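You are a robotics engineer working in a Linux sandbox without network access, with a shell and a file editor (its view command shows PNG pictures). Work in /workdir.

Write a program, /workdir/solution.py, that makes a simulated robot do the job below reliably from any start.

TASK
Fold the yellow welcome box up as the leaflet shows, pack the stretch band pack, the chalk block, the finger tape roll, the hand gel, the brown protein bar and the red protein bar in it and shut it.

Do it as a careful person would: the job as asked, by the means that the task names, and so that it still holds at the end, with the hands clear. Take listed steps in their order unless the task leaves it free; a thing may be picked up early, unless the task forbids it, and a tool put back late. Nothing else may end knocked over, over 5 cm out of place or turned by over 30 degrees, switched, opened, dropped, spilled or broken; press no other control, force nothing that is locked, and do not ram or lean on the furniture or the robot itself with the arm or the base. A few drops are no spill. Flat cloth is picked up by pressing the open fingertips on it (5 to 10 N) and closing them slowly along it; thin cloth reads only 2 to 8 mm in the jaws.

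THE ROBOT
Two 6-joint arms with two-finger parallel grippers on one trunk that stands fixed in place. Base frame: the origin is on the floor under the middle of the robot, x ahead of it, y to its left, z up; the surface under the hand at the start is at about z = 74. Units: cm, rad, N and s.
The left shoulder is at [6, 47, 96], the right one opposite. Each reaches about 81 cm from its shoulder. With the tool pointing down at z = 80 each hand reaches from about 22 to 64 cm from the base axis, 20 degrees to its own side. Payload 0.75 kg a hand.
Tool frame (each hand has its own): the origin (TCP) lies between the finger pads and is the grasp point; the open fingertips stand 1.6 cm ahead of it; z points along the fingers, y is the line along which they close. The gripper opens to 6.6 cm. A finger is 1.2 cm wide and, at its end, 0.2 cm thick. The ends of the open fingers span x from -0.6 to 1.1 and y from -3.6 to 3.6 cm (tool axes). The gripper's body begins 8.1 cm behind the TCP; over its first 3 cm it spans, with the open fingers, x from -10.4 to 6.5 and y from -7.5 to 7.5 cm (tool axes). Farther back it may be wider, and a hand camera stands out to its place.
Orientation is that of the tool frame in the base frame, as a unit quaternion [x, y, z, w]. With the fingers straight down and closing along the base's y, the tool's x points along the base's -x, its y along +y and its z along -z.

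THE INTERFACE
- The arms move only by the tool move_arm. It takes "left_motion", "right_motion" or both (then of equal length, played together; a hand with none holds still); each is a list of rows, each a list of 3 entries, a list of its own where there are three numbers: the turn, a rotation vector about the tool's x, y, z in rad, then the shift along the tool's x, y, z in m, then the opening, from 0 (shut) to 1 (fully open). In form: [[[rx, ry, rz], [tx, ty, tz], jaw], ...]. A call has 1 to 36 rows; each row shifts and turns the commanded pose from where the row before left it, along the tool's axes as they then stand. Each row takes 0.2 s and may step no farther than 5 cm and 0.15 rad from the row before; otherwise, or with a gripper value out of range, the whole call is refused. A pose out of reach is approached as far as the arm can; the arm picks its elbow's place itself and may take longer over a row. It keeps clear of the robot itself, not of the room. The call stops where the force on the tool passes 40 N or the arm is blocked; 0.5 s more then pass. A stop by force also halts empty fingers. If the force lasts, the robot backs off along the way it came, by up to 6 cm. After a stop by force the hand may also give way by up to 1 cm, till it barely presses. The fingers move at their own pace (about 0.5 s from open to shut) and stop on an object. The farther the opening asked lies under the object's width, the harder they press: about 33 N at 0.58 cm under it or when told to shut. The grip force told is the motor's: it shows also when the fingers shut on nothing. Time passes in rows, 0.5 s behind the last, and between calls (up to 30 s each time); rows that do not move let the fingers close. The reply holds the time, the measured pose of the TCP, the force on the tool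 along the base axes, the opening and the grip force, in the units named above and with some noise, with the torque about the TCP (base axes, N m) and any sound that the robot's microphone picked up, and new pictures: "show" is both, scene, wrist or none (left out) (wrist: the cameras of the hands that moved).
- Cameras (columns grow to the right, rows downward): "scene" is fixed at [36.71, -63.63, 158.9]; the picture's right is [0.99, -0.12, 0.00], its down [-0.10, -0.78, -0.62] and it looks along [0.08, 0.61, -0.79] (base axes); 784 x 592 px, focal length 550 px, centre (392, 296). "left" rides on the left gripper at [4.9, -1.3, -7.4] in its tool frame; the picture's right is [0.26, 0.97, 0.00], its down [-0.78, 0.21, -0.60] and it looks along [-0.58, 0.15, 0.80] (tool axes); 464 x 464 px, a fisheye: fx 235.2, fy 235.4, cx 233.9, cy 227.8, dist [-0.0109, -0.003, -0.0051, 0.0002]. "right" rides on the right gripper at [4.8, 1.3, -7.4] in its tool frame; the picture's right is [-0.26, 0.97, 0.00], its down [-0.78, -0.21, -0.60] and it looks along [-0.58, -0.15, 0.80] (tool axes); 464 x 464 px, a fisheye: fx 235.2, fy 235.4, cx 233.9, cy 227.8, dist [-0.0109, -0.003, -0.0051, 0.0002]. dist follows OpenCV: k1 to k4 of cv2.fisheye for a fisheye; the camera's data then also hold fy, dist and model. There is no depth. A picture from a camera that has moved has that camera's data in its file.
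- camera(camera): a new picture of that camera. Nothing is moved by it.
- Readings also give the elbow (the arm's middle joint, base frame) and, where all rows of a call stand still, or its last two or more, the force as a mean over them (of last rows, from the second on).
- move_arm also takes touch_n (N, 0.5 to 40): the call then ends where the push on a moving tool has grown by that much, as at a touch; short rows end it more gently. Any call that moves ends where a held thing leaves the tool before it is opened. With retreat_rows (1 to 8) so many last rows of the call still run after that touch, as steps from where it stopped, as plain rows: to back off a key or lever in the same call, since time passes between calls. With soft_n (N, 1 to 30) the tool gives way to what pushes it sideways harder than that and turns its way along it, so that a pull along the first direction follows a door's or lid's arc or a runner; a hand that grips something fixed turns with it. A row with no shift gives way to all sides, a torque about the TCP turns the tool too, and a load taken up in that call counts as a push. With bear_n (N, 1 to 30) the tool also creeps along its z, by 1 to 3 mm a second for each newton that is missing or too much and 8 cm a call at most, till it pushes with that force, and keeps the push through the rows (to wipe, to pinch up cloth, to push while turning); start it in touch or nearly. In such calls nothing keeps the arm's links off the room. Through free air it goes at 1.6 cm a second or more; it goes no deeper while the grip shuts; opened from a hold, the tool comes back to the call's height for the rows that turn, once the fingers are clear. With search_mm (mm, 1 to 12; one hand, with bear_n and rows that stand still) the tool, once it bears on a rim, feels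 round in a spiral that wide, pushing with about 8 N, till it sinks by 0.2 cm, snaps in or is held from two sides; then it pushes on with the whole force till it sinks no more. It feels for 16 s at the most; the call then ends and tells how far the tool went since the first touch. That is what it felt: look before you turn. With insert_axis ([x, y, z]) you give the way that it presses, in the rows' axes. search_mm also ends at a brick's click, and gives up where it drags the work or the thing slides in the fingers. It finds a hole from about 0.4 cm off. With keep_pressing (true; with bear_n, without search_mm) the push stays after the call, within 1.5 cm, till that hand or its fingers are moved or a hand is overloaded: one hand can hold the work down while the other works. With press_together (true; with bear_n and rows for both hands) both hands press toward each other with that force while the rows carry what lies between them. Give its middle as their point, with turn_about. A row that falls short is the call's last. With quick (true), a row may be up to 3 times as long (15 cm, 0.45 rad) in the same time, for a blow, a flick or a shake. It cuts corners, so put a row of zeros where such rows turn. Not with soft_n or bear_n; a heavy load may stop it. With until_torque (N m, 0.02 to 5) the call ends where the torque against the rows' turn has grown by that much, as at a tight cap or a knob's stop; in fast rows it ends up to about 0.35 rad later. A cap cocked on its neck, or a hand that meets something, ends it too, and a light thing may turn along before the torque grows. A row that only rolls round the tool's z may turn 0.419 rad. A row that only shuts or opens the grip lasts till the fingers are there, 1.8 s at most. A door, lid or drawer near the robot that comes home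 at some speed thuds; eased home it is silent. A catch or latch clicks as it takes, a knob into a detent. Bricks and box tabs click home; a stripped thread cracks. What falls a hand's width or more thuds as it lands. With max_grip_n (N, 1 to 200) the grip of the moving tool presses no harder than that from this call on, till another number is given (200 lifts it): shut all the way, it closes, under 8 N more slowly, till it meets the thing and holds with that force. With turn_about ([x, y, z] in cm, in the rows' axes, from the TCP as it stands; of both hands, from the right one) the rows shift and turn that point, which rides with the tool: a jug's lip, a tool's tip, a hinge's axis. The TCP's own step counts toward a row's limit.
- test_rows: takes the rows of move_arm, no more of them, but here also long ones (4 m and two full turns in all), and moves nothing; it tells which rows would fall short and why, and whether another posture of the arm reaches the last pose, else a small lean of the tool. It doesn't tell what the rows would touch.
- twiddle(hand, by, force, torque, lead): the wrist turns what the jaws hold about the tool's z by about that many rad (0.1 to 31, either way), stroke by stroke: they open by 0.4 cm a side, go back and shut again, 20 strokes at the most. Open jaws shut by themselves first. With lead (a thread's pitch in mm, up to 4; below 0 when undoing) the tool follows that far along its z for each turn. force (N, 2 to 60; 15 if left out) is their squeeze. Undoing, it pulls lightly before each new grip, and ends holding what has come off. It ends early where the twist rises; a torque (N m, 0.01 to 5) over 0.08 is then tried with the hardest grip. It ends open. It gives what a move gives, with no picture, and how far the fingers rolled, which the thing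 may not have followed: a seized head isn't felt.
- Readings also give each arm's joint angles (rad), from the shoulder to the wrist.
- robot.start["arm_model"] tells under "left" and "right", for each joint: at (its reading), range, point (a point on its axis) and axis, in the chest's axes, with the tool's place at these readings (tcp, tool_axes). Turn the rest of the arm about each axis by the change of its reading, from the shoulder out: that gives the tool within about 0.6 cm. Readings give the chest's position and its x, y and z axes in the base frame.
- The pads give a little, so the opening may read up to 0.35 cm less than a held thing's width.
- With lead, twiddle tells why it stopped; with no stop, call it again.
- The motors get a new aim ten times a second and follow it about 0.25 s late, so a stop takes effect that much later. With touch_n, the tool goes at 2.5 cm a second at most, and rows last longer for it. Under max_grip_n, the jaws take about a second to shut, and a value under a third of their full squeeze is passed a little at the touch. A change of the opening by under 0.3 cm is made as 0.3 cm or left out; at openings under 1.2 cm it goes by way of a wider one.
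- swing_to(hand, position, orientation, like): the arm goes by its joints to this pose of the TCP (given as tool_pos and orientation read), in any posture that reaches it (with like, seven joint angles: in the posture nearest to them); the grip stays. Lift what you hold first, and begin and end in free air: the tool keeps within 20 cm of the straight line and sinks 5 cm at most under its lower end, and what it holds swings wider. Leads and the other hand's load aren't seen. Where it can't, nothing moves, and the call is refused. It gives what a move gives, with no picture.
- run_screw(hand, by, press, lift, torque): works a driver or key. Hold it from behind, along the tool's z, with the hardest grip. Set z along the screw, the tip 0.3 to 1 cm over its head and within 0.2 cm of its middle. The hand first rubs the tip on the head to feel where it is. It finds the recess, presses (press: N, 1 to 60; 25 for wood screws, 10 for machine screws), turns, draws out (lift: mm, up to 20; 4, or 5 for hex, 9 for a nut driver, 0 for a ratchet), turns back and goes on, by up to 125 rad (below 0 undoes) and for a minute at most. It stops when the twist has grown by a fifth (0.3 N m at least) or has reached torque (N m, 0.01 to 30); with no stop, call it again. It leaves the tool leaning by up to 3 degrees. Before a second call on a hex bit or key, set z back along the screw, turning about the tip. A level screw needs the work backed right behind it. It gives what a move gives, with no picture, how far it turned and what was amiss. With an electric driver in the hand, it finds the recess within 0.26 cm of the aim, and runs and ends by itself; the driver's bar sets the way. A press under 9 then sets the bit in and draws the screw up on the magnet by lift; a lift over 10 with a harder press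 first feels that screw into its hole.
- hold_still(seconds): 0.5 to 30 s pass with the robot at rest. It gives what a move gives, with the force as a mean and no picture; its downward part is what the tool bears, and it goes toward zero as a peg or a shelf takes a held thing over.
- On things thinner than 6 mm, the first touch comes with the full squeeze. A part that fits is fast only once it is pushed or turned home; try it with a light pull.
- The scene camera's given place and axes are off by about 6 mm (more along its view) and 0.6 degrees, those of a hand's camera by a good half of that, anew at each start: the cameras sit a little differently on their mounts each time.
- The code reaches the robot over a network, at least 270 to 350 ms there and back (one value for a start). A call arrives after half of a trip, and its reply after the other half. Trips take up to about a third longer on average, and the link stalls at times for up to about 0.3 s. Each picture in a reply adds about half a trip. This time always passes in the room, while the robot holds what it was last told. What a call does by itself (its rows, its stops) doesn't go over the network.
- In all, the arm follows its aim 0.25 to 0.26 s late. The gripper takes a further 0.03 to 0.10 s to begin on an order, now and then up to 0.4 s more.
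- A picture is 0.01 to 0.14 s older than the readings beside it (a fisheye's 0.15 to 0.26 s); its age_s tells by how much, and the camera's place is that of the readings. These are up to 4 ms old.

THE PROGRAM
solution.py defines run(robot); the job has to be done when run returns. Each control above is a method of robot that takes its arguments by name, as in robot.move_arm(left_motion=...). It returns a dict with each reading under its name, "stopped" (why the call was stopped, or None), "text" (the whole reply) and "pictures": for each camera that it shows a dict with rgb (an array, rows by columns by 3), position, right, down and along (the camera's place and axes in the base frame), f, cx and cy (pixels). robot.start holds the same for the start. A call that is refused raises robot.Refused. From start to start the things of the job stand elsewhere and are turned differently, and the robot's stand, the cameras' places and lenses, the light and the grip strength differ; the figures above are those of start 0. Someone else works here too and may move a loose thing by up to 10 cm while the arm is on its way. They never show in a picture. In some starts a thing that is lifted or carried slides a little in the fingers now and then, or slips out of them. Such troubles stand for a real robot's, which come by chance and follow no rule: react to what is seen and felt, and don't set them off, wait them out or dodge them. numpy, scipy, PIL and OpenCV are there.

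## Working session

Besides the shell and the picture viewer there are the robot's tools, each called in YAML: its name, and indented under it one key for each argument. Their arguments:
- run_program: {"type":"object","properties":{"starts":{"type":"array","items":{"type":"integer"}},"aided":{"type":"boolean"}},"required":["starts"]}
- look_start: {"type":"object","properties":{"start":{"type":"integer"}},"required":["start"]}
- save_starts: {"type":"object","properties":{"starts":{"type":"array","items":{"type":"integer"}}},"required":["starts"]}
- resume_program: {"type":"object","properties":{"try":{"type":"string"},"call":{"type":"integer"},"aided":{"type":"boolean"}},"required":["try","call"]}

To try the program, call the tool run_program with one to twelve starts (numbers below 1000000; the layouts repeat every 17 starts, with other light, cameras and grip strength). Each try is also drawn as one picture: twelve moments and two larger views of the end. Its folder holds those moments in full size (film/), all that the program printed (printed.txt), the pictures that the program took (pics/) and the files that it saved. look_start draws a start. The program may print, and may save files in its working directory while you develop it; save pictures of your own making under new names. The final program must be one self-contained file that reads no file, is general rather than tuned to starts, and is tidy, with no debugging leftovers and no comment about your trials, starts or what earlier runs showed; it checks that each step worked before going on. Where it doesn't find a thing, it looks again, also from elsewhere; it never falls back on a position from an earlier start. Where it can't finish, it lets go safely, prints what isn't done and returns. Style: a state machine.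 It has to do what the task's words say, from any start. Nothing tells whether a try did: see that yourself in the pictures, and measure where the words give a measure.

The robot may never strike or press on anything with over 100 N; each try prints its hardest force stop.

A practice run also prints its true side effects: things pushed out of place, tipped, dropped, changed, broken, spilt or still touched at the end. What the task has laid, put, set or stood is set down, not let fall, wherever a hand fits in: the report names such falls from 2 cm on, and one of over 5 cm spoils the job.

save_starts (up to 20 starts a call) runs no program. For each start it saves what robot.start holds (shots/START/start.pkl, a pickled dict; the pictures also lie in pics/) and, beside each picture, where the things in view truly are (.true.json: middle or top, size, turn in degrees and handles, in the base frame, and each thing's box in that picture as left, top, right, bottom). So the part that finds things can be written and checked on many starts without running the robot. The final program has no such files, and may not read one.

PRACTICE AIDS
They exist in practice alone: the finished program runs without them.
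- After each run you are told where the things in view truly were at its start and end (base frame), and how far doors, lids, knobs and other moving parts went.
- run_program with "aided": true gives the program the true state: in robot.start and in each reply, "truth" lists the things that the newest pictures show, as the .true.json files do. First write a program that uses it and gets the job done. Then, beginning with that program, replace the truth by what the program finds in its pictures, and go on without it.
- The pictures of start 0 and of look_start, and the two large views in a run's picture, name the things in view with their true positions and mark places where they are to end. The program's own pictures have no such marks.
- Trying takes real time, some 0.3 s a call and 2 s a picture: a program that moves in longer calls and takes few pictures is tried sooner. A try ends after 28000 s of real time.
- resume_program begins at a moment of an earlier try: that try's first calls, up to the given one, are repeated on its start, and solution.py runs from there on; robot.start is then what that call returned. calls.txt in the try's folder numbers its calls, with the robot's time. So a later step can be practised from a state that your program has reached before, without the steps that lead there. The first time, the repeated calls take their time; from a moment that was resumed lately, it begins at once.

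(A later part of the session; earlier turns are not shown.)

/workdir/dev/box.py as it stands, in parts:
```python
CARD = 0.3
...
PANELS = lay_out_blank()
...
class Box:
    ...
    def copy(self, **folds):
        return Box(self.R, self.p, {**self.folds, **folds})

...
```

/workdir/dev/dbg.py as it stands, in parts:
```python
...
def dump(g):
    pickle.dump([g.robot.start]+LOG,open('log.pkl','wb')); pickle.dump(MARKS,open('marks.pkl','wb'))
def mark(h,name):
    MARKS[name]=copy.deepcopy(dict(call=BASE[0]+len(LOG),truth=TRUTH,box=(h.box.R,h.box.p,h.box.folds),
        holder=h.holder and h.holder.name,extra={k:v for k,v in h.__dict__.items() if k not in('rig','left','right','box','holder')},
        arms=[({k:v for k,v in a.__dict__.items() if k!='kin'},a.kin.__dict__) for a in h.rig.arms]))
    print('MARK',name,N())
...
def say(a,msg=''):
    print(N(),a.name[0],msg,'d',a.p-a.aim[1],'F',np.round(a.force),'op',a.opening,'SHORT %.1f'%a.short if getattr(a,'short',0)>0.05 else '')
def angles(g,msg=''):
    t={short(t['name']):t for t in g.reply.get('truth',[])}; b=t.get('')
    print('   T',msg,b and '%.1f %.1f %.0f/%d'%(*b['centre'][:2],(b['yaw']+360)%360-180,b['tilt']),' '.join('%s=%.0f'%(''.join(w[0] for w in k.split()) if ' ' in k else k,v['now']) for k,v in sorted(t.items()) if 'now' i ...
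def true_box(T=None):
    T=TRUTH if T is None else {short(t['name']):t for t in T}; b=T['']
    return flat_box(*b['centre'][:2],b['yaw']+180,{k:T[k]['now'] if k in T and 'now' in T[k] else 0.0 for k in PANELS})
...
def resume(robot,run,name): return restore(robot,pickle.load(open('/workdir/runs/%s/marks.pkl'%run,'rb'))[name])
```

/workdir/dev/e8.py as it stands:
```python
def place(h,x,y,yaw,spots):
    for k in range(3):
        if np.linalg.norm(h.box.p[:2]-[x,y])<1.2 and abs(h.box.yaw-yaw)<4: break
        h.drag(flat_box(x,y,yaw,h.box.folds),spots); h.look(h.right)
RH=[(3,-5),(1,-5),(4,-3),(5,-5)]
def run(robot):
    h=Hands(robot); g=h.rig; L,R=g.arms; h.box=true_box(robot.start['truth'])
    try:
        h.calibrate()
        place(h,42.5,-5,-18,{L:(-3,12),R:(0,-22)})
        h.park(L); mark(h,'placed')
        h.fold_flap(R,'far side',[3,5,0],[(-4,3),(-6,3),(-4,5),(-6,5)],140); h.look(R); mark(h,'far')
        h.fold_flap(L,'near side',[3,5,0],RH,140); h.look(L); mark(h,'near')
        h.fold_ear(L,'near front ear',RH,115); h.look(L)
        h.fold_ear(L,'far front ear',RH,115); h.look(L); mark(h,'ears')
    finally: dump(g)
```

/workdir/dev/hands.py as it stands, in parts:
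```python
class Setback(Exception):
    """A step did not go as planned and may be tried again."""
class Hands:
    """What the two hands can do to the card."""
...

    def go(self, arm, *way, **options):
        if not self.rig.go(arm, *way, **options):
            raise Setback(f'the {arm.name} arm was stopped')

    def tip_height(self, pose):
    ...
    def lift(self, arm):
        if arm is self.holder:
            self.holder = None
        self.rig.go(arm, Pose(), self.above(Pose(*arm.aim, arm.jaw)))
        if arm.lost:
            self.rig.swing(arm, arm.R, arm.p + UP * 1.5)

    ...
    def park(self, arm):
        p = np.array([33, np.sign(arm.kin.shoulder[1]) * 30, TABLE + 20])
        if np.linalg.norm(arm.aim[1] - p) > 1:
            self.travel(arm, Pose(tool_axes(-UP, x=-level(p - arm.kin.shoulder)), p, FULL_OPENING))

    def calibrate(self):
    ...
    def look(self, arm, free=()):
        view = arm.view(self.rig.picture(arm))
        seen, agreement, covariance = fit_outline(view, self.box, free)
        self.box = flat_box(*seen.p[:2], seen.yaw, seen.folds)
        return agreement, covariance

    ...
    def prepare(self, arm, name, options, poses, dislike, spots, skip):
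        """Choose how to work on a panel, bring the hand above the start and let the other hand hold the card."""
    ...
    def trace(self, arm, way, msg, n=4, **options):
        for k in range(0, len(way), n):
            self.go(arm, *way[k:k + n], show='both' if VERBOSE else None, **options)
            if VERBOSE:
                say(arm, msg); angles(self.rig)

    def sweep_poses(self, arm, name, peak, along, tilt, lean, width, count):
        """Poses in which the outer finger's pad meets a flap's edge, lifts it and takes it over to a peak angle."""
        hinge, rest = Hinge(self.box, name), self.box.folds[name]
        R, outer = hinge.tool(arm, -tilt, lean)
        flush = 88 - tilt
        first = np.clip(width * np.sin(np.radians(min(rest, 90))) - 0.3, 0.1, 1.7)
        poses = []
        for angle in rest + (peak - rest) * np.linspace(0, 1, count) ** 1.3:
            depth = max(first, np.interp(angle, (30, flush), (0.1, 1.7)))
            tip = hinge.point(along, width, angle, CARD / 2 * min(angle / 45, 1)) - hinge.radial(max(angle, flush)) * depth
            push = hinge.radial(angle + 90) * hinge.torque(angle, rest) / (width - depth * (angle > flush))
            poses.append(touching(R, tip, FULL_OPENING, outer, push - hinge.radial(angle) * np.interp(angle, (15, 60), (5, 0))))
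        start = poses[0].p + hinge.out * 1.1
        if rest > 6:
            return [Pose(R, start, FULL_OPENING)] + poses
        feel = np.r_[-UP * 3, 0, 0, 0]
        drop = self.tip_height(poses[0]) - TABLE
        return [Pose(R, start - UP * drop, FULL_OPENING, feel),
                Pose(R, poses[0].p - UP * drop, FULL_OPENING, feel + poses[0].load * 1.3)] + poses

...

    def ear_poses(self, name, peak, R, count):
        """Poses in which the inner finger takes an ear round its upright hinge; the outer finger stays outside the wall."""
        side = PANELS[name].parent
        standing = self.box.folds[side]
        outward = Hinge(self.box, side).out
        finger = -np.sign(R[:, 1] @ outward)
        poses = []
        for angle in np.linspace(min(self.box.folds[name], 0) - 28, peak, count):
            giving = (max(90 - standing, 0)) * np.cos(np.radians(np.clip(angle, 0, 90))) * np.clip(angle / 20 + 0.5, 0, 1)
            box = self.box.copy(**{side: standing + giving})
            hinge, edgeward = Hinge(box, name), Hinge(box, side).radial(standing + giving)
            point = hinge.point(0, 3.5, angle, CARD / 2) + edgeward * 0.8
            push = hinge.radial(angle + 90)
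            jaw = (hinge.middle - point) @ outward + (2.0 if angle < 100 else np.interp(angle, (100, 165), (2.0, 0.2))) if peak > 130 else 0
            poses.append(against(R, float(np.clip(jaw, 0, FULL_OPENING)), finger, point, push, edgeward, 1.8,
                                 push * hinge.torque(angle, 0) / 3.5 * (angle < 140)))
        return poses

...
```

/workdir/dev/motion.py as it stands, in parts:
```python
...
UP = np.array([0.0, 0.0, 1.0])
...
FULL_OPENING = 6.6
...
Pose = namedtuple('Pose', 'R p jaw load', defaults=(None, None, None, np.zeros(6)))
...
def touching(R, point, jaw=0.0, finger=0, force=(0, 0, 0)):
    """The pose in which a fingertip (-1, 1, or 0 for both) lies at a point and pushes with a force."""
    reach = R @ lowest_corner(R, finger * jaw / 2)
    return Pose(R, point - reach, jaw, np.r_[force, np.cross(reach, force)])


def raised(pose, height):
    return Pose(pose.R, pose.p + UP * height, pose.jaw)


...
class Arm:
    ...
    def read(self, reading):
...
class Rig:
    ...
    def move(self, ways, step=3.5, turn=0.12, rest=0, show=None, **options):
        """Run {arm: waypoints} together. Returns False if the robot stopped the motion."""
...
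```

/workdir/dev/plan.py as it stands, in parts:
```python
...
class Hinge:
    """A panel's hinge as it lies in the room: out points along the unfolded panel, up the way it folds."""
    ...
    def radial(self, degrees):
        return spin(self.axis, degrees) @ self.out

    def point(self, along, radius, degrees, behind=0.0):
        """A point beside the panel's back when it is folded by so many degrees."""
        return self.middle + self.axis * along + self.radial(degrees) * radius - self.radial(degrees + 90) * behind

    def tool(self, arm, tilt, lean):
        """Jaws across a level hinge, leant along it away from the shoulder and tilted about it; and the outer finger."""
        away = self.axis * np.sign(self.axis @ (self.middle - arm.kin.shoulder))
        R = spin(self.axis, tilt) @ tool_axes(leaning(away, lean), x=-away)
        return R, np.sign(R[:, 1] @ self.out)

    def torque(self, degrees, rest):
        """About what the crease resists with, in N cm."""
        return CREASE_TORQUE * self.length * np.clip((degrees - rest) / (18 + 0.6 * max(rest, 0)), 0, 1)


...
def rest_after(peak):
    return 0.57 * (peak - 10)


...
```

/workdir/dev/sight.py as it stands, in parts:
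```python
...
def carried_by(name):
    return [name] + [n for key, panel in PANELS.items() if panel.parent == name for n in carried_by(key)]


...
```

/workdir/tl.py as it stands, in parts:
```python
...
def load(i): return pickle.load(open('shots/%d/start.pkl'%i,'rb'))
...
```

run_program:
  starts: [0]
  aided: true

```text
start 0: the program crashed; ended at 149 s after 62 calls; force stops 0; side effects: wb box is still touched; picture: runs/018_start0/film.png
truly, at the start (base frame, cm): yellow welcome box middle [43.5, -4.7, 74.1], turned 175.0 degrees; stretch band pack middle [49.8, 33.3, 75.0], turned 0.0 degrees; yellow welcome box inside top [43.4, -4.9, 74.3], turned 175.0 degrees; chalk block middle [46.4, 23.7, 75.1], turned -64.0 degrees; finger tape roll middle [63.5, 34.5, 75.2], turned -74.0 degrees; hand gel middle [57.1, 26.1, 75.0], turned -20.0 degrees; brown protein bar middle [32.9, 22.7, 74.9], turned -3.0 degrees; red protein bar middle [36.6, 33.2, 74.9], turned -24.0 degrees; yellow welcome box right side middle [30.1, -3.5, 74.1], turned to 0.0 degrees (shut 90.0, open 0.0); yellow welcome box right front ear middle [31.2, 7.7, 74.1], turned to -0.0 degrees (shut 90.0, open 0.0); yellow welcome box right back ear middle [29.1, -14.7, 74.1], turned to 0.0 degrees (shut 90.0, open 0.0); yellow welcome box front wall middle [44.6, 6.6, 74.1], turned to -0.0 degrees (shut 90.0, open 0.0); yellow welcome box wall top middle [44.8, 9.7, 74.1], turned to -0.0 degrees (shut 90.0, open 0.0); small yellow plate middle [56.5, 40.5, 78.6], turned 0.0 degrees; medium green plate middle [56.5, 44.9, 79.6], turned 0.0 degrees; yellow welcome box inner wall middle [45.1, 12.7, 74.1], turned to -0.0 degrees (shut 90.0, open 0.0)
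truly, at the end (base frame, cm): yellow welcome box middle [43.3, -5.1, 74.1], turned 164.0 degrees; stretch band pack middle [49.8, 33.3, 75.0], turned 0.0 degrees; yellow welcome box inside top [43.3, -5.3, 74.3], turned 164.0 degrees; chalk block middle [46.4, 23.7, 75.1], turned -64.0 degrees; finger tape roll middle [63.5, 34.5, 75.2], turned -74.0 degrees; hand gel middle [57.1, 26.1, 75.0], turned -20.0 degrees; brown protein bar middle [32.9, 22.7, 74.9], turned -3.0 degrees; red protein bar middle [36.6, 33.2, 74.9], turned -24.0 degrees; yellow welcome box back wall middle [40.1, -16.1, 74.1], turned to 0.1 degrees (shut 90.0, open 0.0); yellow welcome box left side middle [56.2, -8.8, 74.2], turned to 0.1 degrees (shut 90.0, open 0.0); yellow welcome box left back ear middle [53.1, -19.6, 74.2], turned to 0.1 degrees (shut 90.0, open 0.0); yellow welcome box right side middle [30.4, -1.4, 74.2], turned to 0.3 degrees (shut 90.0, open 0.0); yellow welcome box right front ear middle [33.6, 9.5, 74.2], turned to 0.0 degrees (shut 90.0, open 0.0); yellow welcome box front wall middle [46.5, 5.9, 74.2], turned to 0.1 degrees (shut 90.0, open 0.0); yellow welcome box wall top middle [47.4, 8.9, 74.2], turned to 0.1 degrees (shut 90.0, open 0.0); yellow welcome box lid middle [37.1, -26.5, 74.2], turned to -0.1 degrees (shut 90.0, open 0.0)
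truly, parts that move: yellow welcome box right side turns from 90 (shut) to 0 (open) degrees: 0 at the start, 0 to 1 on the way, 0.3 at the end; yellow welcome box right front ear turns from 90 (shut) to 0 (open) degrees: -0 at the start, -0 to -0 on the way, 0 at the end; yellow welcome box right back ear turns from 90 (shut) to 0 (open) degrees: 0 at the start, 0 to 0.1 on the way, 0.1 at the end; yellow welcome box front wall turns from 90 (shut) to 0 (open) degrees: -0 at the start, -0 to 0.1 on the way, 0.1 at the end; yellow welcome box wall top turns from 90 (shut) to 0 (open) degrees: -0 at the start, -0 to 0.1 on the way, 0.1 at the end; yellow welcome box inner wall turns from 90 (shut) to 0 (open) degrees: -0 at the start, -0 to -0 on the way, 0 at the end; yellow welcome box right lid wing turns from 90 (shut) to 0 (open) degrees: 0 at the start, 0 to 0.1 on the way, 0.1 at the end; yellow welcome box lid turns from 90 (shut) to 0 (open) degrees: 0 at the start, -0.1 to 0 on the way, -0.1 at the end
   V [43.49 -4.9 ] -13.1 q 0.72 {} sd [0.09 0.06] [0.2]   T  43.8 -4.8 -13/0 
   V [43.09 -5.16] -15.7 q 0.83 {} sd [0.1  0.06] [0.3]   T  43.4 -5.1 -16/0 
MARK placed #35
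#35 far side right (3, 22, 40) 1.77
#36 hold left ((-4, 3), 16, -25) 1.73
   V [43.1  -5.68] -16.0 q 1.00 {} sd [0.09 0.27] [0.3]   T  43.4 -5.1 -16/0 
#41 r sweep d [-0.12 -0.19 -0.2 ] F [17.  2. -6.] op 6.6 
   T  43.4 -5.1 -16/0 fs=2
#42 r sweep d [-1.63  1.73 -0.21] F [10.  6. -4.] op 6.6 
   T  43.4 -5.1 -16/0 
#43 r sweep d [-1.35  1.43 -0.05] F [ 9.  5. -4.] op 6.6 
   T  43.4 -5.1 -16/0 
#44 r sweep d [-1.57  0.89 -0.63] F [ 9.  5. -4.] op 6.6 
   T  43.4 -5.1 -16/0 
#45 r sweep d [-1.3   0.49 -0.86] F [ 8.  4. -4.] op 6.6 
   T  43.4 -5.1 -16/0 
   V [44.5 -6.1] -15.1 q 0.61 {} sd [0.13 0.3 ] [0.7]   T  43.4 -5.1 -16/0 
MARK far #48
#48 near side left (5, 22, 0) 1.77
#50 hold right ((3, -5), 10, 0) 2.99
   V [43.15 -5.  ] -16.2 q 0.96 {} sd [0.05 0.09] [0.3]   T  43.3 -5.0 -16/0 
#55 l sweep d [ 0.22  0.19 -0.21] F [-5.  0. -5.] op 6.6 
   T  43.3 -5.1 -16/0 ns=1
#56 l sweep d [1.3  0.3  0.45] F [-1.  1. -4.] op 6.56 
   T  43.3 -5.1 -16/0 
#57 l sweep d [1.36 0.27 0.71] F [-4.  8.  1.] op 6.56 
   T  43.3 -5.1 -16/0 
#58 l sweep d [1.08 0.61 0.13] F [-4.  7.  1.] op 6.56 
   T  43.3 -5.1 -16/0 
#59 l sweep d [ 0.6   0.58 -0.24] F [-6.  6.  2.] op 6.56 
   T  43.3 -5.1 -16/0 
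   V [43.13 -5.1 ] -16.6 q 0.80 {} sd [0.14 0.11] [0.4]   T  43.3 -5.1 -16/0 
MARK near #62
#62 near front ear left None -inf
Traceback (most recent call last):
  File "solution.py", line 1014, in run
    h.fold_ear(L,'near front ear',RH,115); h.look(L)
    ~~~~~~~~~~^^^^^^^^^^^^^^^^^^^^^^^^^^^
  File "solution.py", line 894, in fold_ear
    option = self.prepare(arm, name, product(range(0, 41, 5), tilts), poses, lambda lean, tilt: (lean + abs(tilt)) / 100,
  File "solution.py", line 824, in prepare
    raise Setback(f'the {name} is out of reach')
<run_path>.Setback: the near front ear is out of reach
```

```bash
cd /workdir && ls runs/018_start0/pics | grep png | tr '\n' ' '; python3 - <<'EOF'
import pickle,numpy as np
np.set_printoptions(precision=2,suppress=True,linewidth=200)
exec(open('dev/motion.py').read())
for run,idx in (('018_start0',(40,41,42,54,55,56)),('016_start0',(50,51))):
    log=pickle.load(open('runs/%s/log.pkl'%run,'rb'))
    for i in idx:
        e=log[i]; n='right' if i<52 else 'left'
        print(run,i,e['time_s'],'aim',e['aim'][n][1],'cmd',e['cmd'][n][1],'told',e[n+'_tool_pos'],e[n+'_wrist_force'],e[n+'_torque'])
EOF
```

```text
000_left.png 000_right.png 000_scene.png 009_left.png 012_left.png 015_left.png 018_left.png 022_right.png 025_right.png 028_right.png 031_right.png 039_right.png 047_right.png 054_right.png 056_right.png 056_scene.png 057_right.png 057_scene.png 058_right.png 058_scene.png 059_right.png 059_scene.png 060_right.png 060_scene.png 063_right.png 070_left.png 072_left.png 072_scene.png 073_left.png 073_scene.png 074_left.png 074_scene.png 075_left.png 075_scene.png 076_left.png 076_scene.png 079_left.png 018_start0 40 100.8 aim [ 56.45 -12.94  77.63] cmd [ 57.32 -12.51  78.66] told [56.65, -12.43, 77.46] [-9.4, -2.8, 2.9] [-0.07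, 0.09, 0.02]
018_start0 41 102.8 aim [ 55.38 -12.63  77.37] cmd [ 54.12 -10.04  79.31] told [55.33, -12.39, 77.05] [17.3, 1.6, -6.1] [-0.12, -0.13, 0.13]
018_start0 42 105.1 aim [ 54.51 -12.38  79.79] cmd [ 53.55 -10.02  81.93] told [52.93, -10.22, 79.46] [10.3, 5.8, -3.8] [-0.06, 0.06, 0.02]
018_start0 54 132.2 aim [30.26  3.51 77.42] cmd [30.52  3.71 77.8 ] told [30.55, 4.09, 77.69] [0.6, -0.9, 2.5] [0.06, 0.05, -0.03]
018_start0 55 134.2 aim [31.33  3.19 77.16] cmd [33.83  3.14 79.57] told [31.91, 3.98, 76.84] [-4.9, 0.4, -5.4] [-0.01, 0.13, 0.01]
018_start0 56 136.5 aim [32.2   2.94 79.58] cmd [34.48  2.91 82.09] told [33.83, 3.84, 79.9] [-0.7, 0.9, -4.4] [-0.08, -0.03, 0.02]
016_start0 50 118.6 aim [ 55.89 -13.36  76.79] cmd [ 56.43 -13.04  77.43] told [55.97, -13.05, 76.86] [1.4, 1.3, 2.6] [-0.06, 0.04, 0.03]
016_start0 51 121.1 aim [ 53.95 -12.76  79.66] cmd [ 53.07 -10.61  81.65] told [54.17, -12.62, 79.24] [16.0, 3.6, -5.3] [-0.04, -0.04, 0.14]
```

```bash
cd /workdir && python3 - <<'EOF'
import cv2,numpy as np
ims=[]
for f,(x0,y0) in (('018_start0/pics/056_right',(60,130)),('018_start0/pics/057_right',(60,130)),('018_start0/pics/072_left',(80,90)),('018_start0/pics/073_left',(80,90))):
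    im=cv2.imread('runs/'+f+'.png'); ims.append((255*(im/255.)**0.7).astype(np.uint8))
cv2.imwrite('v/a.png',cv2.resize(np.vstack([np.hstack(ims[:2]),np.hstack(ims[2:])]),None,fx=1.4,fy=1.4,interpolation=cv2.INTER_CUBIC))
EOF
```

```text
(no output)
```

View /workdir/v/a.png

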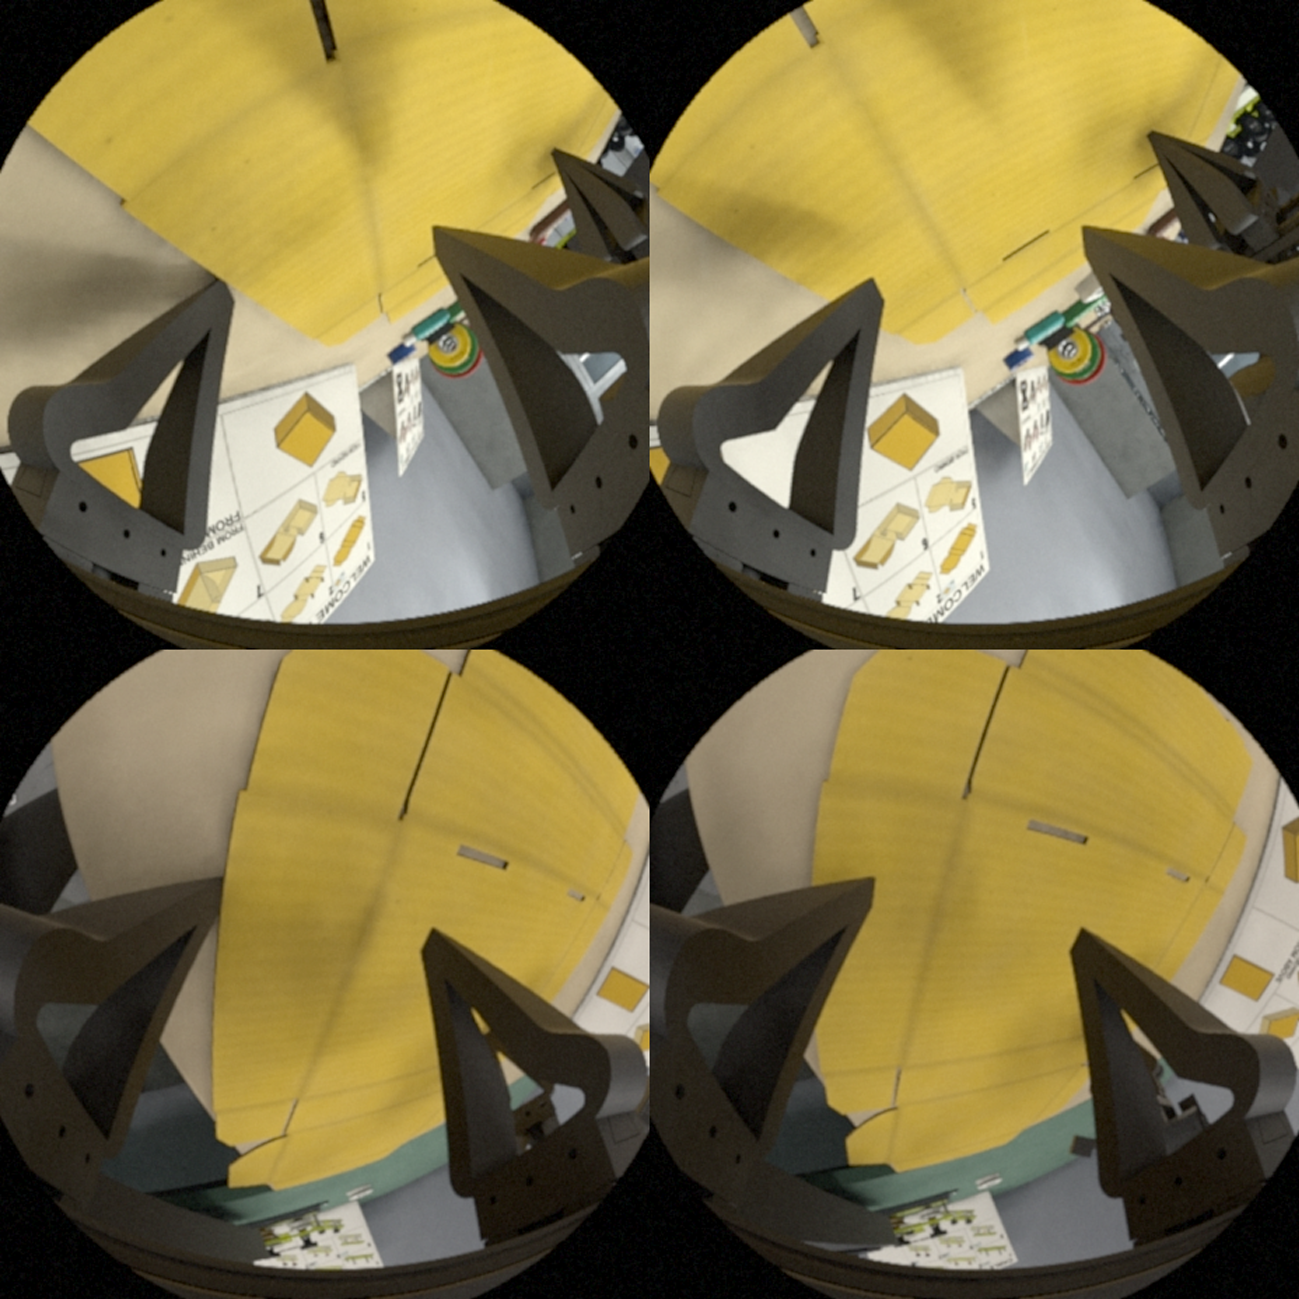

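```bash
cd /workdir && cat > dev/e9.py <<'EOF'
def run(robot):
    h=resume(robot,'018_start0','placed'); g=h.rig; L,R=g.arms
    try:
        name='far side'
        poses=lambda along,tilt,lean,count: h.sweep_poses(R,name,140,along,tilt,lean,5.5,count)
        h.prepare(R,name,[(3,22,40)],poses,lambda *o:0,[(-4,3)],carried_by(name)); h.look(R); mark(h,'ready')
        for tilt,Nn in ((22,6),(22,9),(22,12)):
            hinge=Hinge(h.box,name); Rr,outer=hinge.tool(R,-tilt,40)
            def P(angle,N,out=0,down=0):
                tip=hinge.point(3,5.5+out,angle,0.15)+UP*0.075
                return touching(Rr,tip,6.6,outer,hinge.radial(angle+90)*hinge.torque(angle,0)/5.5-hinge.radial(angle)*N-UP*down)
            h.go(R,raised(P(0,0,1.0),0.7)); h.go(R,P(0,0,1.0,3),P(0,3,0,3),step=0.7)
            hold0=L.load.copy(); back=np.r_[hinge.out*Nn*0.5,0,0,0]
            g.move({R:[P(0,Nn,0,1)],L:[Pose(load=hold0+back)]},step=0.7,show='wrist'); say(R,'N %d'%Nn); angles(g)
            for a in (4,8,12,17,23,30):
                h.go(R,P(a,Nn),show='wrist'); say(R,'a %d'%a); angles(g)
                if TRUTH[name]['now']<0.5: break
            g.move({R:[raised(P(a,0,1.0),0)],L:[Pose(load=hold0)]},step=0.7,show='wrist'); angles(g,'released')
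            if TRUTH[name]['now']>3: break
    finally: dump(g)
EOF
./mk.sh motion.py box.py sight.py plan.py hands.py dbg.py e9.py
```

```text
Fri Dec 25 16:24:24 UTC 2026
```

resume_program:
  try: "018_start0"
  call: 35
  aided: true

```text
start 0: the program ran to its end; ended at 126 s after 23 calls; force stops 0; side effects: wb box is still touched; picture: runs/019_start0/film.png
truly, at the start (base frame, cm): yellow welcome box middle [43.5, -4.7, 74.1], turned 175.0 degrees; stretch band pack middle [49.8, 33.3, 75.0], turned 0.0 degrees; yellow welcome box inside top [43.4, -4.9, 74.3], turned 175.0 degrees; chalk block middle [46.4, 23.7, 75.1], turned -64.0 degrees; finger tape roll middle [63.5, 34.5, 75.2], turned -74.0 degrees; hand gel middle [57.1, 26.1, 75.0], turned -20.0 degrees; brown protein bar middle [32.9, 22.7, 74.9], turned -3.0 degrees; red protein bar middle [36.6, 33.2, 74.9], turned -24.0 degrees; yellow welcome box right side middle [30.1, -3.5, 74.1], turned to 0.0 degrees (shut 90.0, open 0.0); yellow welcome box right front ear middle [31.2, 7.7, 74.1], turned to -0.0 degrees (shut 90.0, open 0.0); yellow welcome box right back ear middle [29.1, -14.7, 74.1], turned to 0.0 degrees (shut 90.0, open 0.0); yellow welcome box front wall middle [44.6, 6.6, 74.1], turned to -0.0 degrees (shut 90.0, open 0.0); yellow welcome box wall top middle [44.8, 9.7, 74.1], turned to -0.0 degrees (shut 90.0, open 0.0); small yellow plate middle [56.5, 40.5, 78.6], turned 0.0 degrees; medium green plate middle [56.5, 44.9, 79.6], turned 0.0 degrees; yellow welcome box inner wall middle [45.1, 12.7, 74.1], turned to -0.0 degrees (shut 90.0, open 0.0)
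truly, at the end (base frame, cm): yellow welcome box middle [43.1, -5.1, 74.1], turned 163.0 degrees; stretch band pack middle [49.8, 33.3, 75.0], turned 0.0 degrees; yellow welcome box inside top [43.1, -5.3, 74.3], turned 163.0 degrees; chalk block middle [46.4, 23.7, 75.1], turned -64.0 degrees; finger tape roll middle [63.5, 34.5, 75.2], turned -74.0 degrees; hand gel middle [57.1, 26.1, 75.0], turned -20.0 degrees; brown protein bar middle [32.9, 22.7, 74.9], turned -3.0 degrees; red protein bar middle [36.6, 33.2, 74.9], turned -24.0 degrees; yellow welcome box left side middle [56.0, -9.0, 74.5], turned to 7.5 degrees (shut 90.0, open 0.0); yellow welcome box front wall middle [46.4, 5.8, 74.2], turned to 0.1 degrees (shut 90.0, open 0.0); yellow welcome box left back ear middle [52.7, -19.7, 74.5], turned to 0.0 degrees (shut 90.0, open 0.0); yellow welcome box right side middle [30.3, -1.3, 74.1], turned to 0.0 degrees (shut 90.0, open 0.0); yellow welcome box wall top middle [47.3, 8.8, 74.2], turned to 0.1 degrees (shut 90.0, open 0.0); yellow welcome box right front ear middle [33.6, 9.5, 74.2], turned to 0.0 degrees (shut 90.0, open 0.0); yellow welcome box back wall middle [39.9, -16.1, 74.1], turned to 0.0 degrees (shut 90.0, open 0.0); yellow welcome box inner wall middle [48.2, 11.7, 74.2], turned to 0.0 degrees (shut 90.0, open 0.0)
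truly, parts that move: yellow welcome box right side turns from 90 (shut) to 0 (open) degrees: 0 at the start, 0 to 0 on the way, 0 at the end; yellow welcome box right front ear turns from 90 (shut) to 0 (open) degrees: -0 at the start, -0 to -0 on the way, 0 at the end; yellow welcome box right back ear turns from 90 (shut) to 0 (open) degrees: 0 at the start, 0 to 0 on the way, 0 at the end; yellow welcome box front wall turns from 90 (shut) to 0 (open) degrees: -0 at the start, -0 to 0.1 on the way, 0.1 at the end; yellow welcome box wall top turns from 90 (shut) to 0 (open) degrees: -0 at the start, -0 to 0.1 on the way, 0.1 at the end; yellow welcome box inner wall turns from 90 (shut) to 0 (open) degrees: -0 at the start, -0 to -0 on the way, 0 at the end; yellow welcome box right lid wing turns from 90 (shut) to 0 (open) degrees: 0 at the start, 0 to 0.1 on the way, 0.1 at the end; yellow welcome box lid turns from 90 (shut) to 0 (open) degrees: 0 at the start, 0 to 0 on the way, 0 at the end
#35 far side right (3, 22, 40) 1.77
#36 hold left ((-4, 3), 16, -25) 1.73
   V [43.11 -5.67] -15.9 q 1.00 {} sd [0.09 0.27] [0.3]   T  43.4 -5.1 -16/0 
MARK ready #39
#42 r N 6 d [-0.17 -0.11 -0.04] F [16.  0. -2.] op 6.6 
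   T  43.4 -5.1 -16/0 
#43 r a 4 d [-0.18 -0.12 -0.19] F [16.  1. -6.] op 6.6 
   T  43.4 -5.1 -16/0 fs=2
#44 r a 8 d [-0.16 -0.12 -0.24] F [16.  2. -6.] op 6.6 
   T  43.4 -5.1 -16/0 fs=6
#45 r a 12 d [-0.2  -0.15 -0.25] F [17.  2. -5.] op 6.6 
   T  43.4 -5.1 -16/0 fs=10
#46 r a 17 d [-0.21 -0.2  -0.47] F [11. -0. -6.] op 6.6 
   T  43.3 -5.1 -16/0 fs=12
#47 r a 23 d [-1.82  1.55 -0.44] F [10.  5. -5.] op 6.6 
   T  43.3 -5.1 -16/0 
   T released 43.3 -5.1 -16/0 
#51 r N 9 d [-0.34 -0.22  0.03] F [13. -2. -3.] op 6.6 
   T  43.3 -5.1 -16/0 
#52 r a 4 d [-0.35 -0.21 -0.12] F [17. -0. -4.] op 6.6 
   T  43.3 -5.1 -16/0 fs=3
#53 r a 8 d [-0.36 -0.2  -0.21] F [18.  0. -5.] op 6.6 
   T  43.3 -5.1 -16/0 fs=6
#54 r a 12 d [-0.33 -0.23 -0.31] F [16. -1. -5.] op 6.6 
   T  43.2 -5.1 -16/0 fs=9
#55 r a 17 d [-0.33 -0.26 -0.29] F [18. -1. -6.] op 6.6 
   T  43.2 -5.1 -16/0 fs=14
#56 r a 23 d [-0.37 -0.32 -0.36] F [18. -0. -6.] op 6.6 
   T  43.2 -5.1 -17/0 fs=19
#57 r a 30 d [-0.39 -0.37 -0.34] F [19. -0. -3.] op 6.6 
   T  43.2 -5.1 -17/0 fs=26
   T released 43.1 -5.1 -17/0 fs=8
```

```bash
cd /workdir && python3 - <<'EOF'
s=open('dev/hands.py').read()
a=s.index('    def sweep_poses'); b=s.index('    def ear_poses')
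s=s[:a]+'''    def start_flap(self, arm, name, along, tilt, lean, width):
        """Raise a flat flap by friction, with a fingertip pushed hard against its edge, till the crease takes a set."""
        hinge = Hinge(self.box, name)
        R, outer = hinge.tool(arm, -tilt, lean)
        thrust = 3.3 * hinge.torque(90, 0) / width

        def pose(angle, push, outside=0.0, down=0.0):
            force = hinge.radial(angle + 90) * hinge.torque(angle, 0) / width * (push > 0) - hinge.radial(angle) * push - UP * down
            return touching(R, hinge.point(along, width + outside, angle, 0.07), FULL_OPENING, outer, force)
        holding = Pose(load=self.holder.load)
        bracing = Pose(load=holding.load + np.r_[hinge.out * thrust * 0.55, 0, 0, 0])
        self.go(arm, raised(pose(0, 0, 1.1), 0.7))
        self.go(arm, pose(0, 0, 1.1, 3), pose(0, 3, 0, 3), step=0.7)
        self.move({arm: [pose(0, thrust, 0, 1)] + [pose(angle, thrust) for angle in (4, 9, 15, 22, 29, 36)], self.holder: [bracing]},
                  step=0.7, show='wrist')
        say(arm, 'started'); angles(self.rig)
        self.move({arm: [pose(22, thrust / 2), pose(12, 0, 1.2)], self.holder: [holding]}, step=0.8)
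        self.box.folds[name] = rest_after(28)

    def sweep_poses(self, arm, name, peak, along, tilt, lean, width, count):
        """Poses in which the outer finger's pad gets under a flap's raised edge and takes it over to a peak angle."""
        hinge, rest = Hinge(self.box, name), self.box.folds[name]
        R, outer = hinge.tool(arm, -tilt, lean)
        flush = 88 - tilt
        first = min(width * np.sin(np.radians(min(rest, 90))) - 0.1, 1.7)
        poses = []
        for angle in np.linspace(rest, peak, count):
            depth = max(first, np.interp(angle, (30, flush), (0.0, 1.7)))
            tip = hinge.point(along, width, angle, CARD / 2) - hinge.radial(max(angle, flush)) * depth
            push = hinge.radial(angle + 90) * hinge.torque(angle, rest) / (width - depth * (angle > flush))
            poses.append(touching(R, tip, FULL_OPENING, outer, push - hinge.radial(angle) * np.interp(angle, (30, 60), (3, 0))))
        return [Pose(R, poses[0].p + hinge.out * 1.2, FULL_OPENING)] + poses

    def fold_flap(self, arm, name, alongs, spots, peak, width=None):
        """Fold a flap about its level hinge to a peak angle, from which it springs back part of the way."""
        width = width or PANELS[name].width

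        def poses(along, tilt, lean, count):
            return self.sweep_poses(arm, name, peak, along, tilt, lean, width, count)
        option = self.prepare(arm, name, product(alongs, (12, 17, 22), range(0, 46, 5)), poses,
                              lambda along, tilt, lean: 0.1 * alongs.index(along) + abs(tilt - 22) / 30 + lean / 100,
                              spots, carried_by(name))
        self.look(arm)
        if self.box.folds[name] < 5:
            self.start_flap(arm, name, *option, width)
        way = poses(*option, count=15)
        self.go(arm, way[0], step=1.5)
        self.trace(arm, way[1:], 'sweep', n=5, step=0.8)
        self.box.folds[name] = max(self.box.folds[name], rest_after(peak))
        back = poses(*option, count=5)[:0:-1]
        self.go(arm, *[raised(pose, 0.3) for pose in back], step=1.5)
        self.lift(arm)

'''+s[b:]
s=s.replace('''    def go(self, arm, *way, **options):
        if not self.rig.go(arm, *way, **options):
            raise Setback(f'the {arm.name} arm was stopped')
''','''    def move(self, ways, **options):
        if not self.rig.move(ways, **options):
            raise Setback('an arm was stopped')

    def go(self, arm, *way, **options):
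        self.move({arm: way}, **options)
''')
open('dev/hands.py','w').write(s)
s=open('dev/e8.py').read()
s=s.replace('''h=Hands(robot); g=h.rig; L,R=g.arms; h.box=true_box(robot.start['truth'])''','''h=resume(robot,'018_start0','placed'); g=h.rig; L,R=g.arms''')
s=s.replace('''        h.calibrate()
        place(h,42.5,-5,-18,{L:(-3,12),R:(0,-22)})
        h.park(L); mark(h,'placed')
''','')
open('dev/e9.py','w').write(s)
EOF
./mk.sh motion.py box.py sight.py plan.py hands.py dbg.py e9.py
```

```text
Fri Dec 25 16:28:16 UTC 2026
```

resume_program:
  try: "018_start0"
  call: 35
  aided: true

```text
start 0: the program crashed; ended at 174 s after 40 calls; force stops 0; side effects: wb box is still touched; picture: runs/020_start0/film.png
truly, at the start (base frame, cm): yellow welcome box middle [43.5, -4.7, 74.1], turned 175.0 degrees; stretch band pack middle [49.8, 33.3, 75.0], turned 0.0 degrees; yellow welcome box inside top [43.4, -4.9, 74.3], turned 175.0 degrees; chalk block middle [46.4, 23.7, 75.1], turned -64.0 degrees; finger tape roll middle [63.5, 34.5, 75.2], turned -74.0 degrees; hand gel middle [57.1, 26.1, 75.0], turned -20.0 degrees; brown protein bar middle [32.9, 22.7, 74.9], turned -3.0 degrees; red protein bar middle [36.6, 33.2, 74.9], turned -24.0 degrees; yellow welcome box right side middle [30.1, -3.5, 74.1], turned to 0.0 degrees (shut 90.0, open 0.0); yellow welcome box right front ear middle [31.2, 7.7, 74.1], turned to -0.0 degrees (shut 90.0, open 0.0); yellow welcome box right back ear middle [29.1, -14.7, 74.1], turned to 0.0 degrees (shut 90.0, open 0.0); yellow welcome box front wall middle [44.6, 6.6, 74.1], turned to -0.0 degrees (shut 90.0, open 0.0); yellow welcome box wall top middle [44.8, 9.7, 74.1], turned to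 -0.0 degrees (shut 90.0, open 0.0); small yellow plate middle [56.5, 40.5, 78.6], turned 0.0 degrees; medium green plate middle [56.5, 44.9, 79.6], turned 0.0 degrees; yellow welcome box inner wall middle [45.1, 12.7, 74.1], turned to -0.0 degrees (shut 90.0, open 0.0)
truly, at the end (base frame, cm): yellow welcome box middle [43.2, -5.1, 74.1], turned 163.0 degrees; stretch band pack middle [49.8, 33.3, 75.0], turned 0.0 degrees; yellow welcome box inside top [43.1, -5.3, 74.3], turned 163.0 degrees; chalk block middle [46.4, 23.7, 75.1], turned -64.0 degrees; finger tape roll middle [63.5, 34.5, 75.2], turned -74.0 degrees; hand gel middle [57.1, 26.1, 75.0], turned -20.0 degrees; brown protein bar middle [32.9, 22.7, 74.9], turned -3.0 degrees; red protein bar middle [36.6, 33.2, 74.9], turned -24.0 degrees; yellow welcome box back wall middle [39.8, -16.1, 74.1], turned to 0.2 degrees (shut 90.0, open 0.0); yellow welcome box right front ear middle [35.5, 9.0, 76.8], turned to 0.2 degrees (shut 90.0, open 0.0); yellow welcome box left side middle [54.2, -8.6, 76.8], turned to 70.6 degrees (shut 90.0, open 0.0); yellow welcome box left back ear middle [50.9, -19.3, 76.7], turned to -1.1 degrees (shut 90.0, open 0.0); yellow welcome box right side middle [32.1, -1.7, 76.8], turned to 70.6 degrees (shut 90.0, open 0.0); yellow welcome box front wall middle [46.6, 5.8, 74.2], turned to -0.0 degrees (shut 90.0, open 0.0); yellow welcome box wall top middle [47.5, 8.7, 74.2], turned to 1.2 degrees (shut 90.0, open 0.0); yellow welcome box inner wall middle [48.4, 11.6, 74.2], turned to 0.4 degrees (shut 90.0, open 0.0)
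truly, parts that move: yellow welcome box right side turns from 90 (shut) to 0 (open) degrees: 0 at the start, 0 to 134.9 on the way, 70.6 at the end; yellow welcome box right front ear turns from 90 (shut) to 0 (open) degrees: -0 at the start, -1.2 to 11.9 on the way, 0.2 at the end; yellow welcome box right back ear turns from 90 (shut) to 0 (open) degrees: 0 at the start, -1.2 to 0.1 on the way, -1.2 at the end; yellow welcome box front wall turns from 90 (shut) to 0 (open) degrees: -0 at the start, -2.5 to 0.1 on the way, -0 at the end; yellow welcome box wall top turns from 90 (shut) to 0 (open) degrees: -0 at the start, -0 to 1.7 on the way, 1.2 at the end; yellow welcome box inner wall turns from 90 (shut) to 0 (open) degrees: -0 at the start, -0 to 0.4 on the way, 0.4 at the end; yellow welcome box lid turns from 90 (shut) to 0 (open) degrees: 0 at the start, -0.1 to 0 on the way, -0.1 at the end; yellow welcome box back wall turns from 90 (shut) to 0 (open) degrees: -0 at the start, -0 to 0.8 on the way, 0.2 at the end
.2 -5.1 -17/0 fs=34
#45 r sweep d [-0.35  0.32 -0.25] F [14.  5. -6.] op 6.6 
   T  43.2 -5.1 -17/0 fs=48
#46 r sweep d [-0.28  0.27  0.4 ] F [11.  2. -1.] op 6.6 
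   T  43.2 -5.1 -17/0 fs=93
#47 r sweep d [-0.2   0.19  0.33] F [10.  2.  1.] op 6.6 
   T  43.2 -5.1 -17/0 fs=135
   V [43.23 -5.77] -16.9 q 0.96 {} sd [0.1  0.27] [0.4]   T  43.1 -5.1 -17/0 fbe=-1 fs=71
MARK far #50
#50 near side left (3, 22, 25) 1.47
#52 hold right ((3, -5), 10, 0) 3.27
   V [42.85 -5.24] -17.5 q 0.98 {} sd [0.13 0.38] [0.4]   T  43.1 -5.1 -17/0 fbe=-1 ffe=-1 fs=71
#58 l started d [-0.05  0.2  -0.43] F [-13.   6.  -3.] op 6.6 
   T  43.2 -5.1 -17/0 fbe=-1 fs=71 ns=30
#61 l sweep d [ 0.06  0.25 -0.27] F [-4.  3. -7.] op 6.6 
   T  43.2 -5.1 -17/0 fbe=-1 fs=71 ns=44
#62 l sweep d [ 0.1  -0.09  0.35] F [-9.  6.  2.] op 6.6 
   T  43.2 -5.1 -17/0 fbe=-1 fs=71 ns=93
#63 l sweep d [ 0.13 -0.07  0.45] F [-8.  5.  7.] op 6.58 
   T  43.2 -5.1 -17/0 fbe=-1 fs=71 nbe=-1 nfe=-1 ns=135
   V [42.64 -5.11] -18.0 q 0.90 {} sd [0.17 0.52] [0.7]   T  43.2 -5.1 -17/0 fbe=-1 fs=71 nbe=-1 nfe=-1 ns=71
MARK near #66
#66 near front ear left (0, 0) 4.56
   V [43.01 -5.13] -17.8 q 0.88 {} sd [0.14 0.06] [0.5]   T  43.2 -5.1 -17/0 fbe=-1 fs=71 nbe=-1 nfe=-1 ns=71
#70 l ear d [-0.15 -0.21  0.14] F [-6.  6.  1.] op 0.0 
   T  43.2 -5.1 -17/0 fbe=-1 fs=71 nfe=8 ns=90
#71 l ear d [-0.11  0.29 -0.13] F [-8. 11.  2.] op 0.0 
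   T  43.2 -5.1 -17/1 back=1 fbe=-1 fs=71 front=-2 nfe=12 ns=108 rim=2
#72 l ear d [-0.65 -0.29 -0.07] F [-6.  8.  2.] op 0.0 
   T  43.2 -5.2 -17/0 fbe=-1 fs=71 nbe=-1 nfe=1 ns=112 rim=1
   V [43.06 -5.13] -17.7 q 0.75 {} sd [0.11 0.05] [0.3]   T  43.2 -5.1 -17/0 fbe=-1 fs=71 ns=71 rim=1
#75 far front ear left None -inf
Traceback (most recent call last):
  File "solution.py", line 1032, in run
    h.fold_ear(L,'far front ear',RH,115); h.look(L); mark(h,'ears')
    ~~~~~~~~~~^^^^^^^^^^^^^^^^^^^^^^^^^^
  File "solution.py", line 914, in fold_ear
    option = self.prepare(arm, name, product(range(0, 41, 5), tilts), poses, lambda lean, tilt: (lean + abs(tilt)) / 100,
  File "solution.py", line 827, in prepare
    raise Setback(f'the {name} is out of reach')
<run_path>.Setback: the far front ear is out of reach
```

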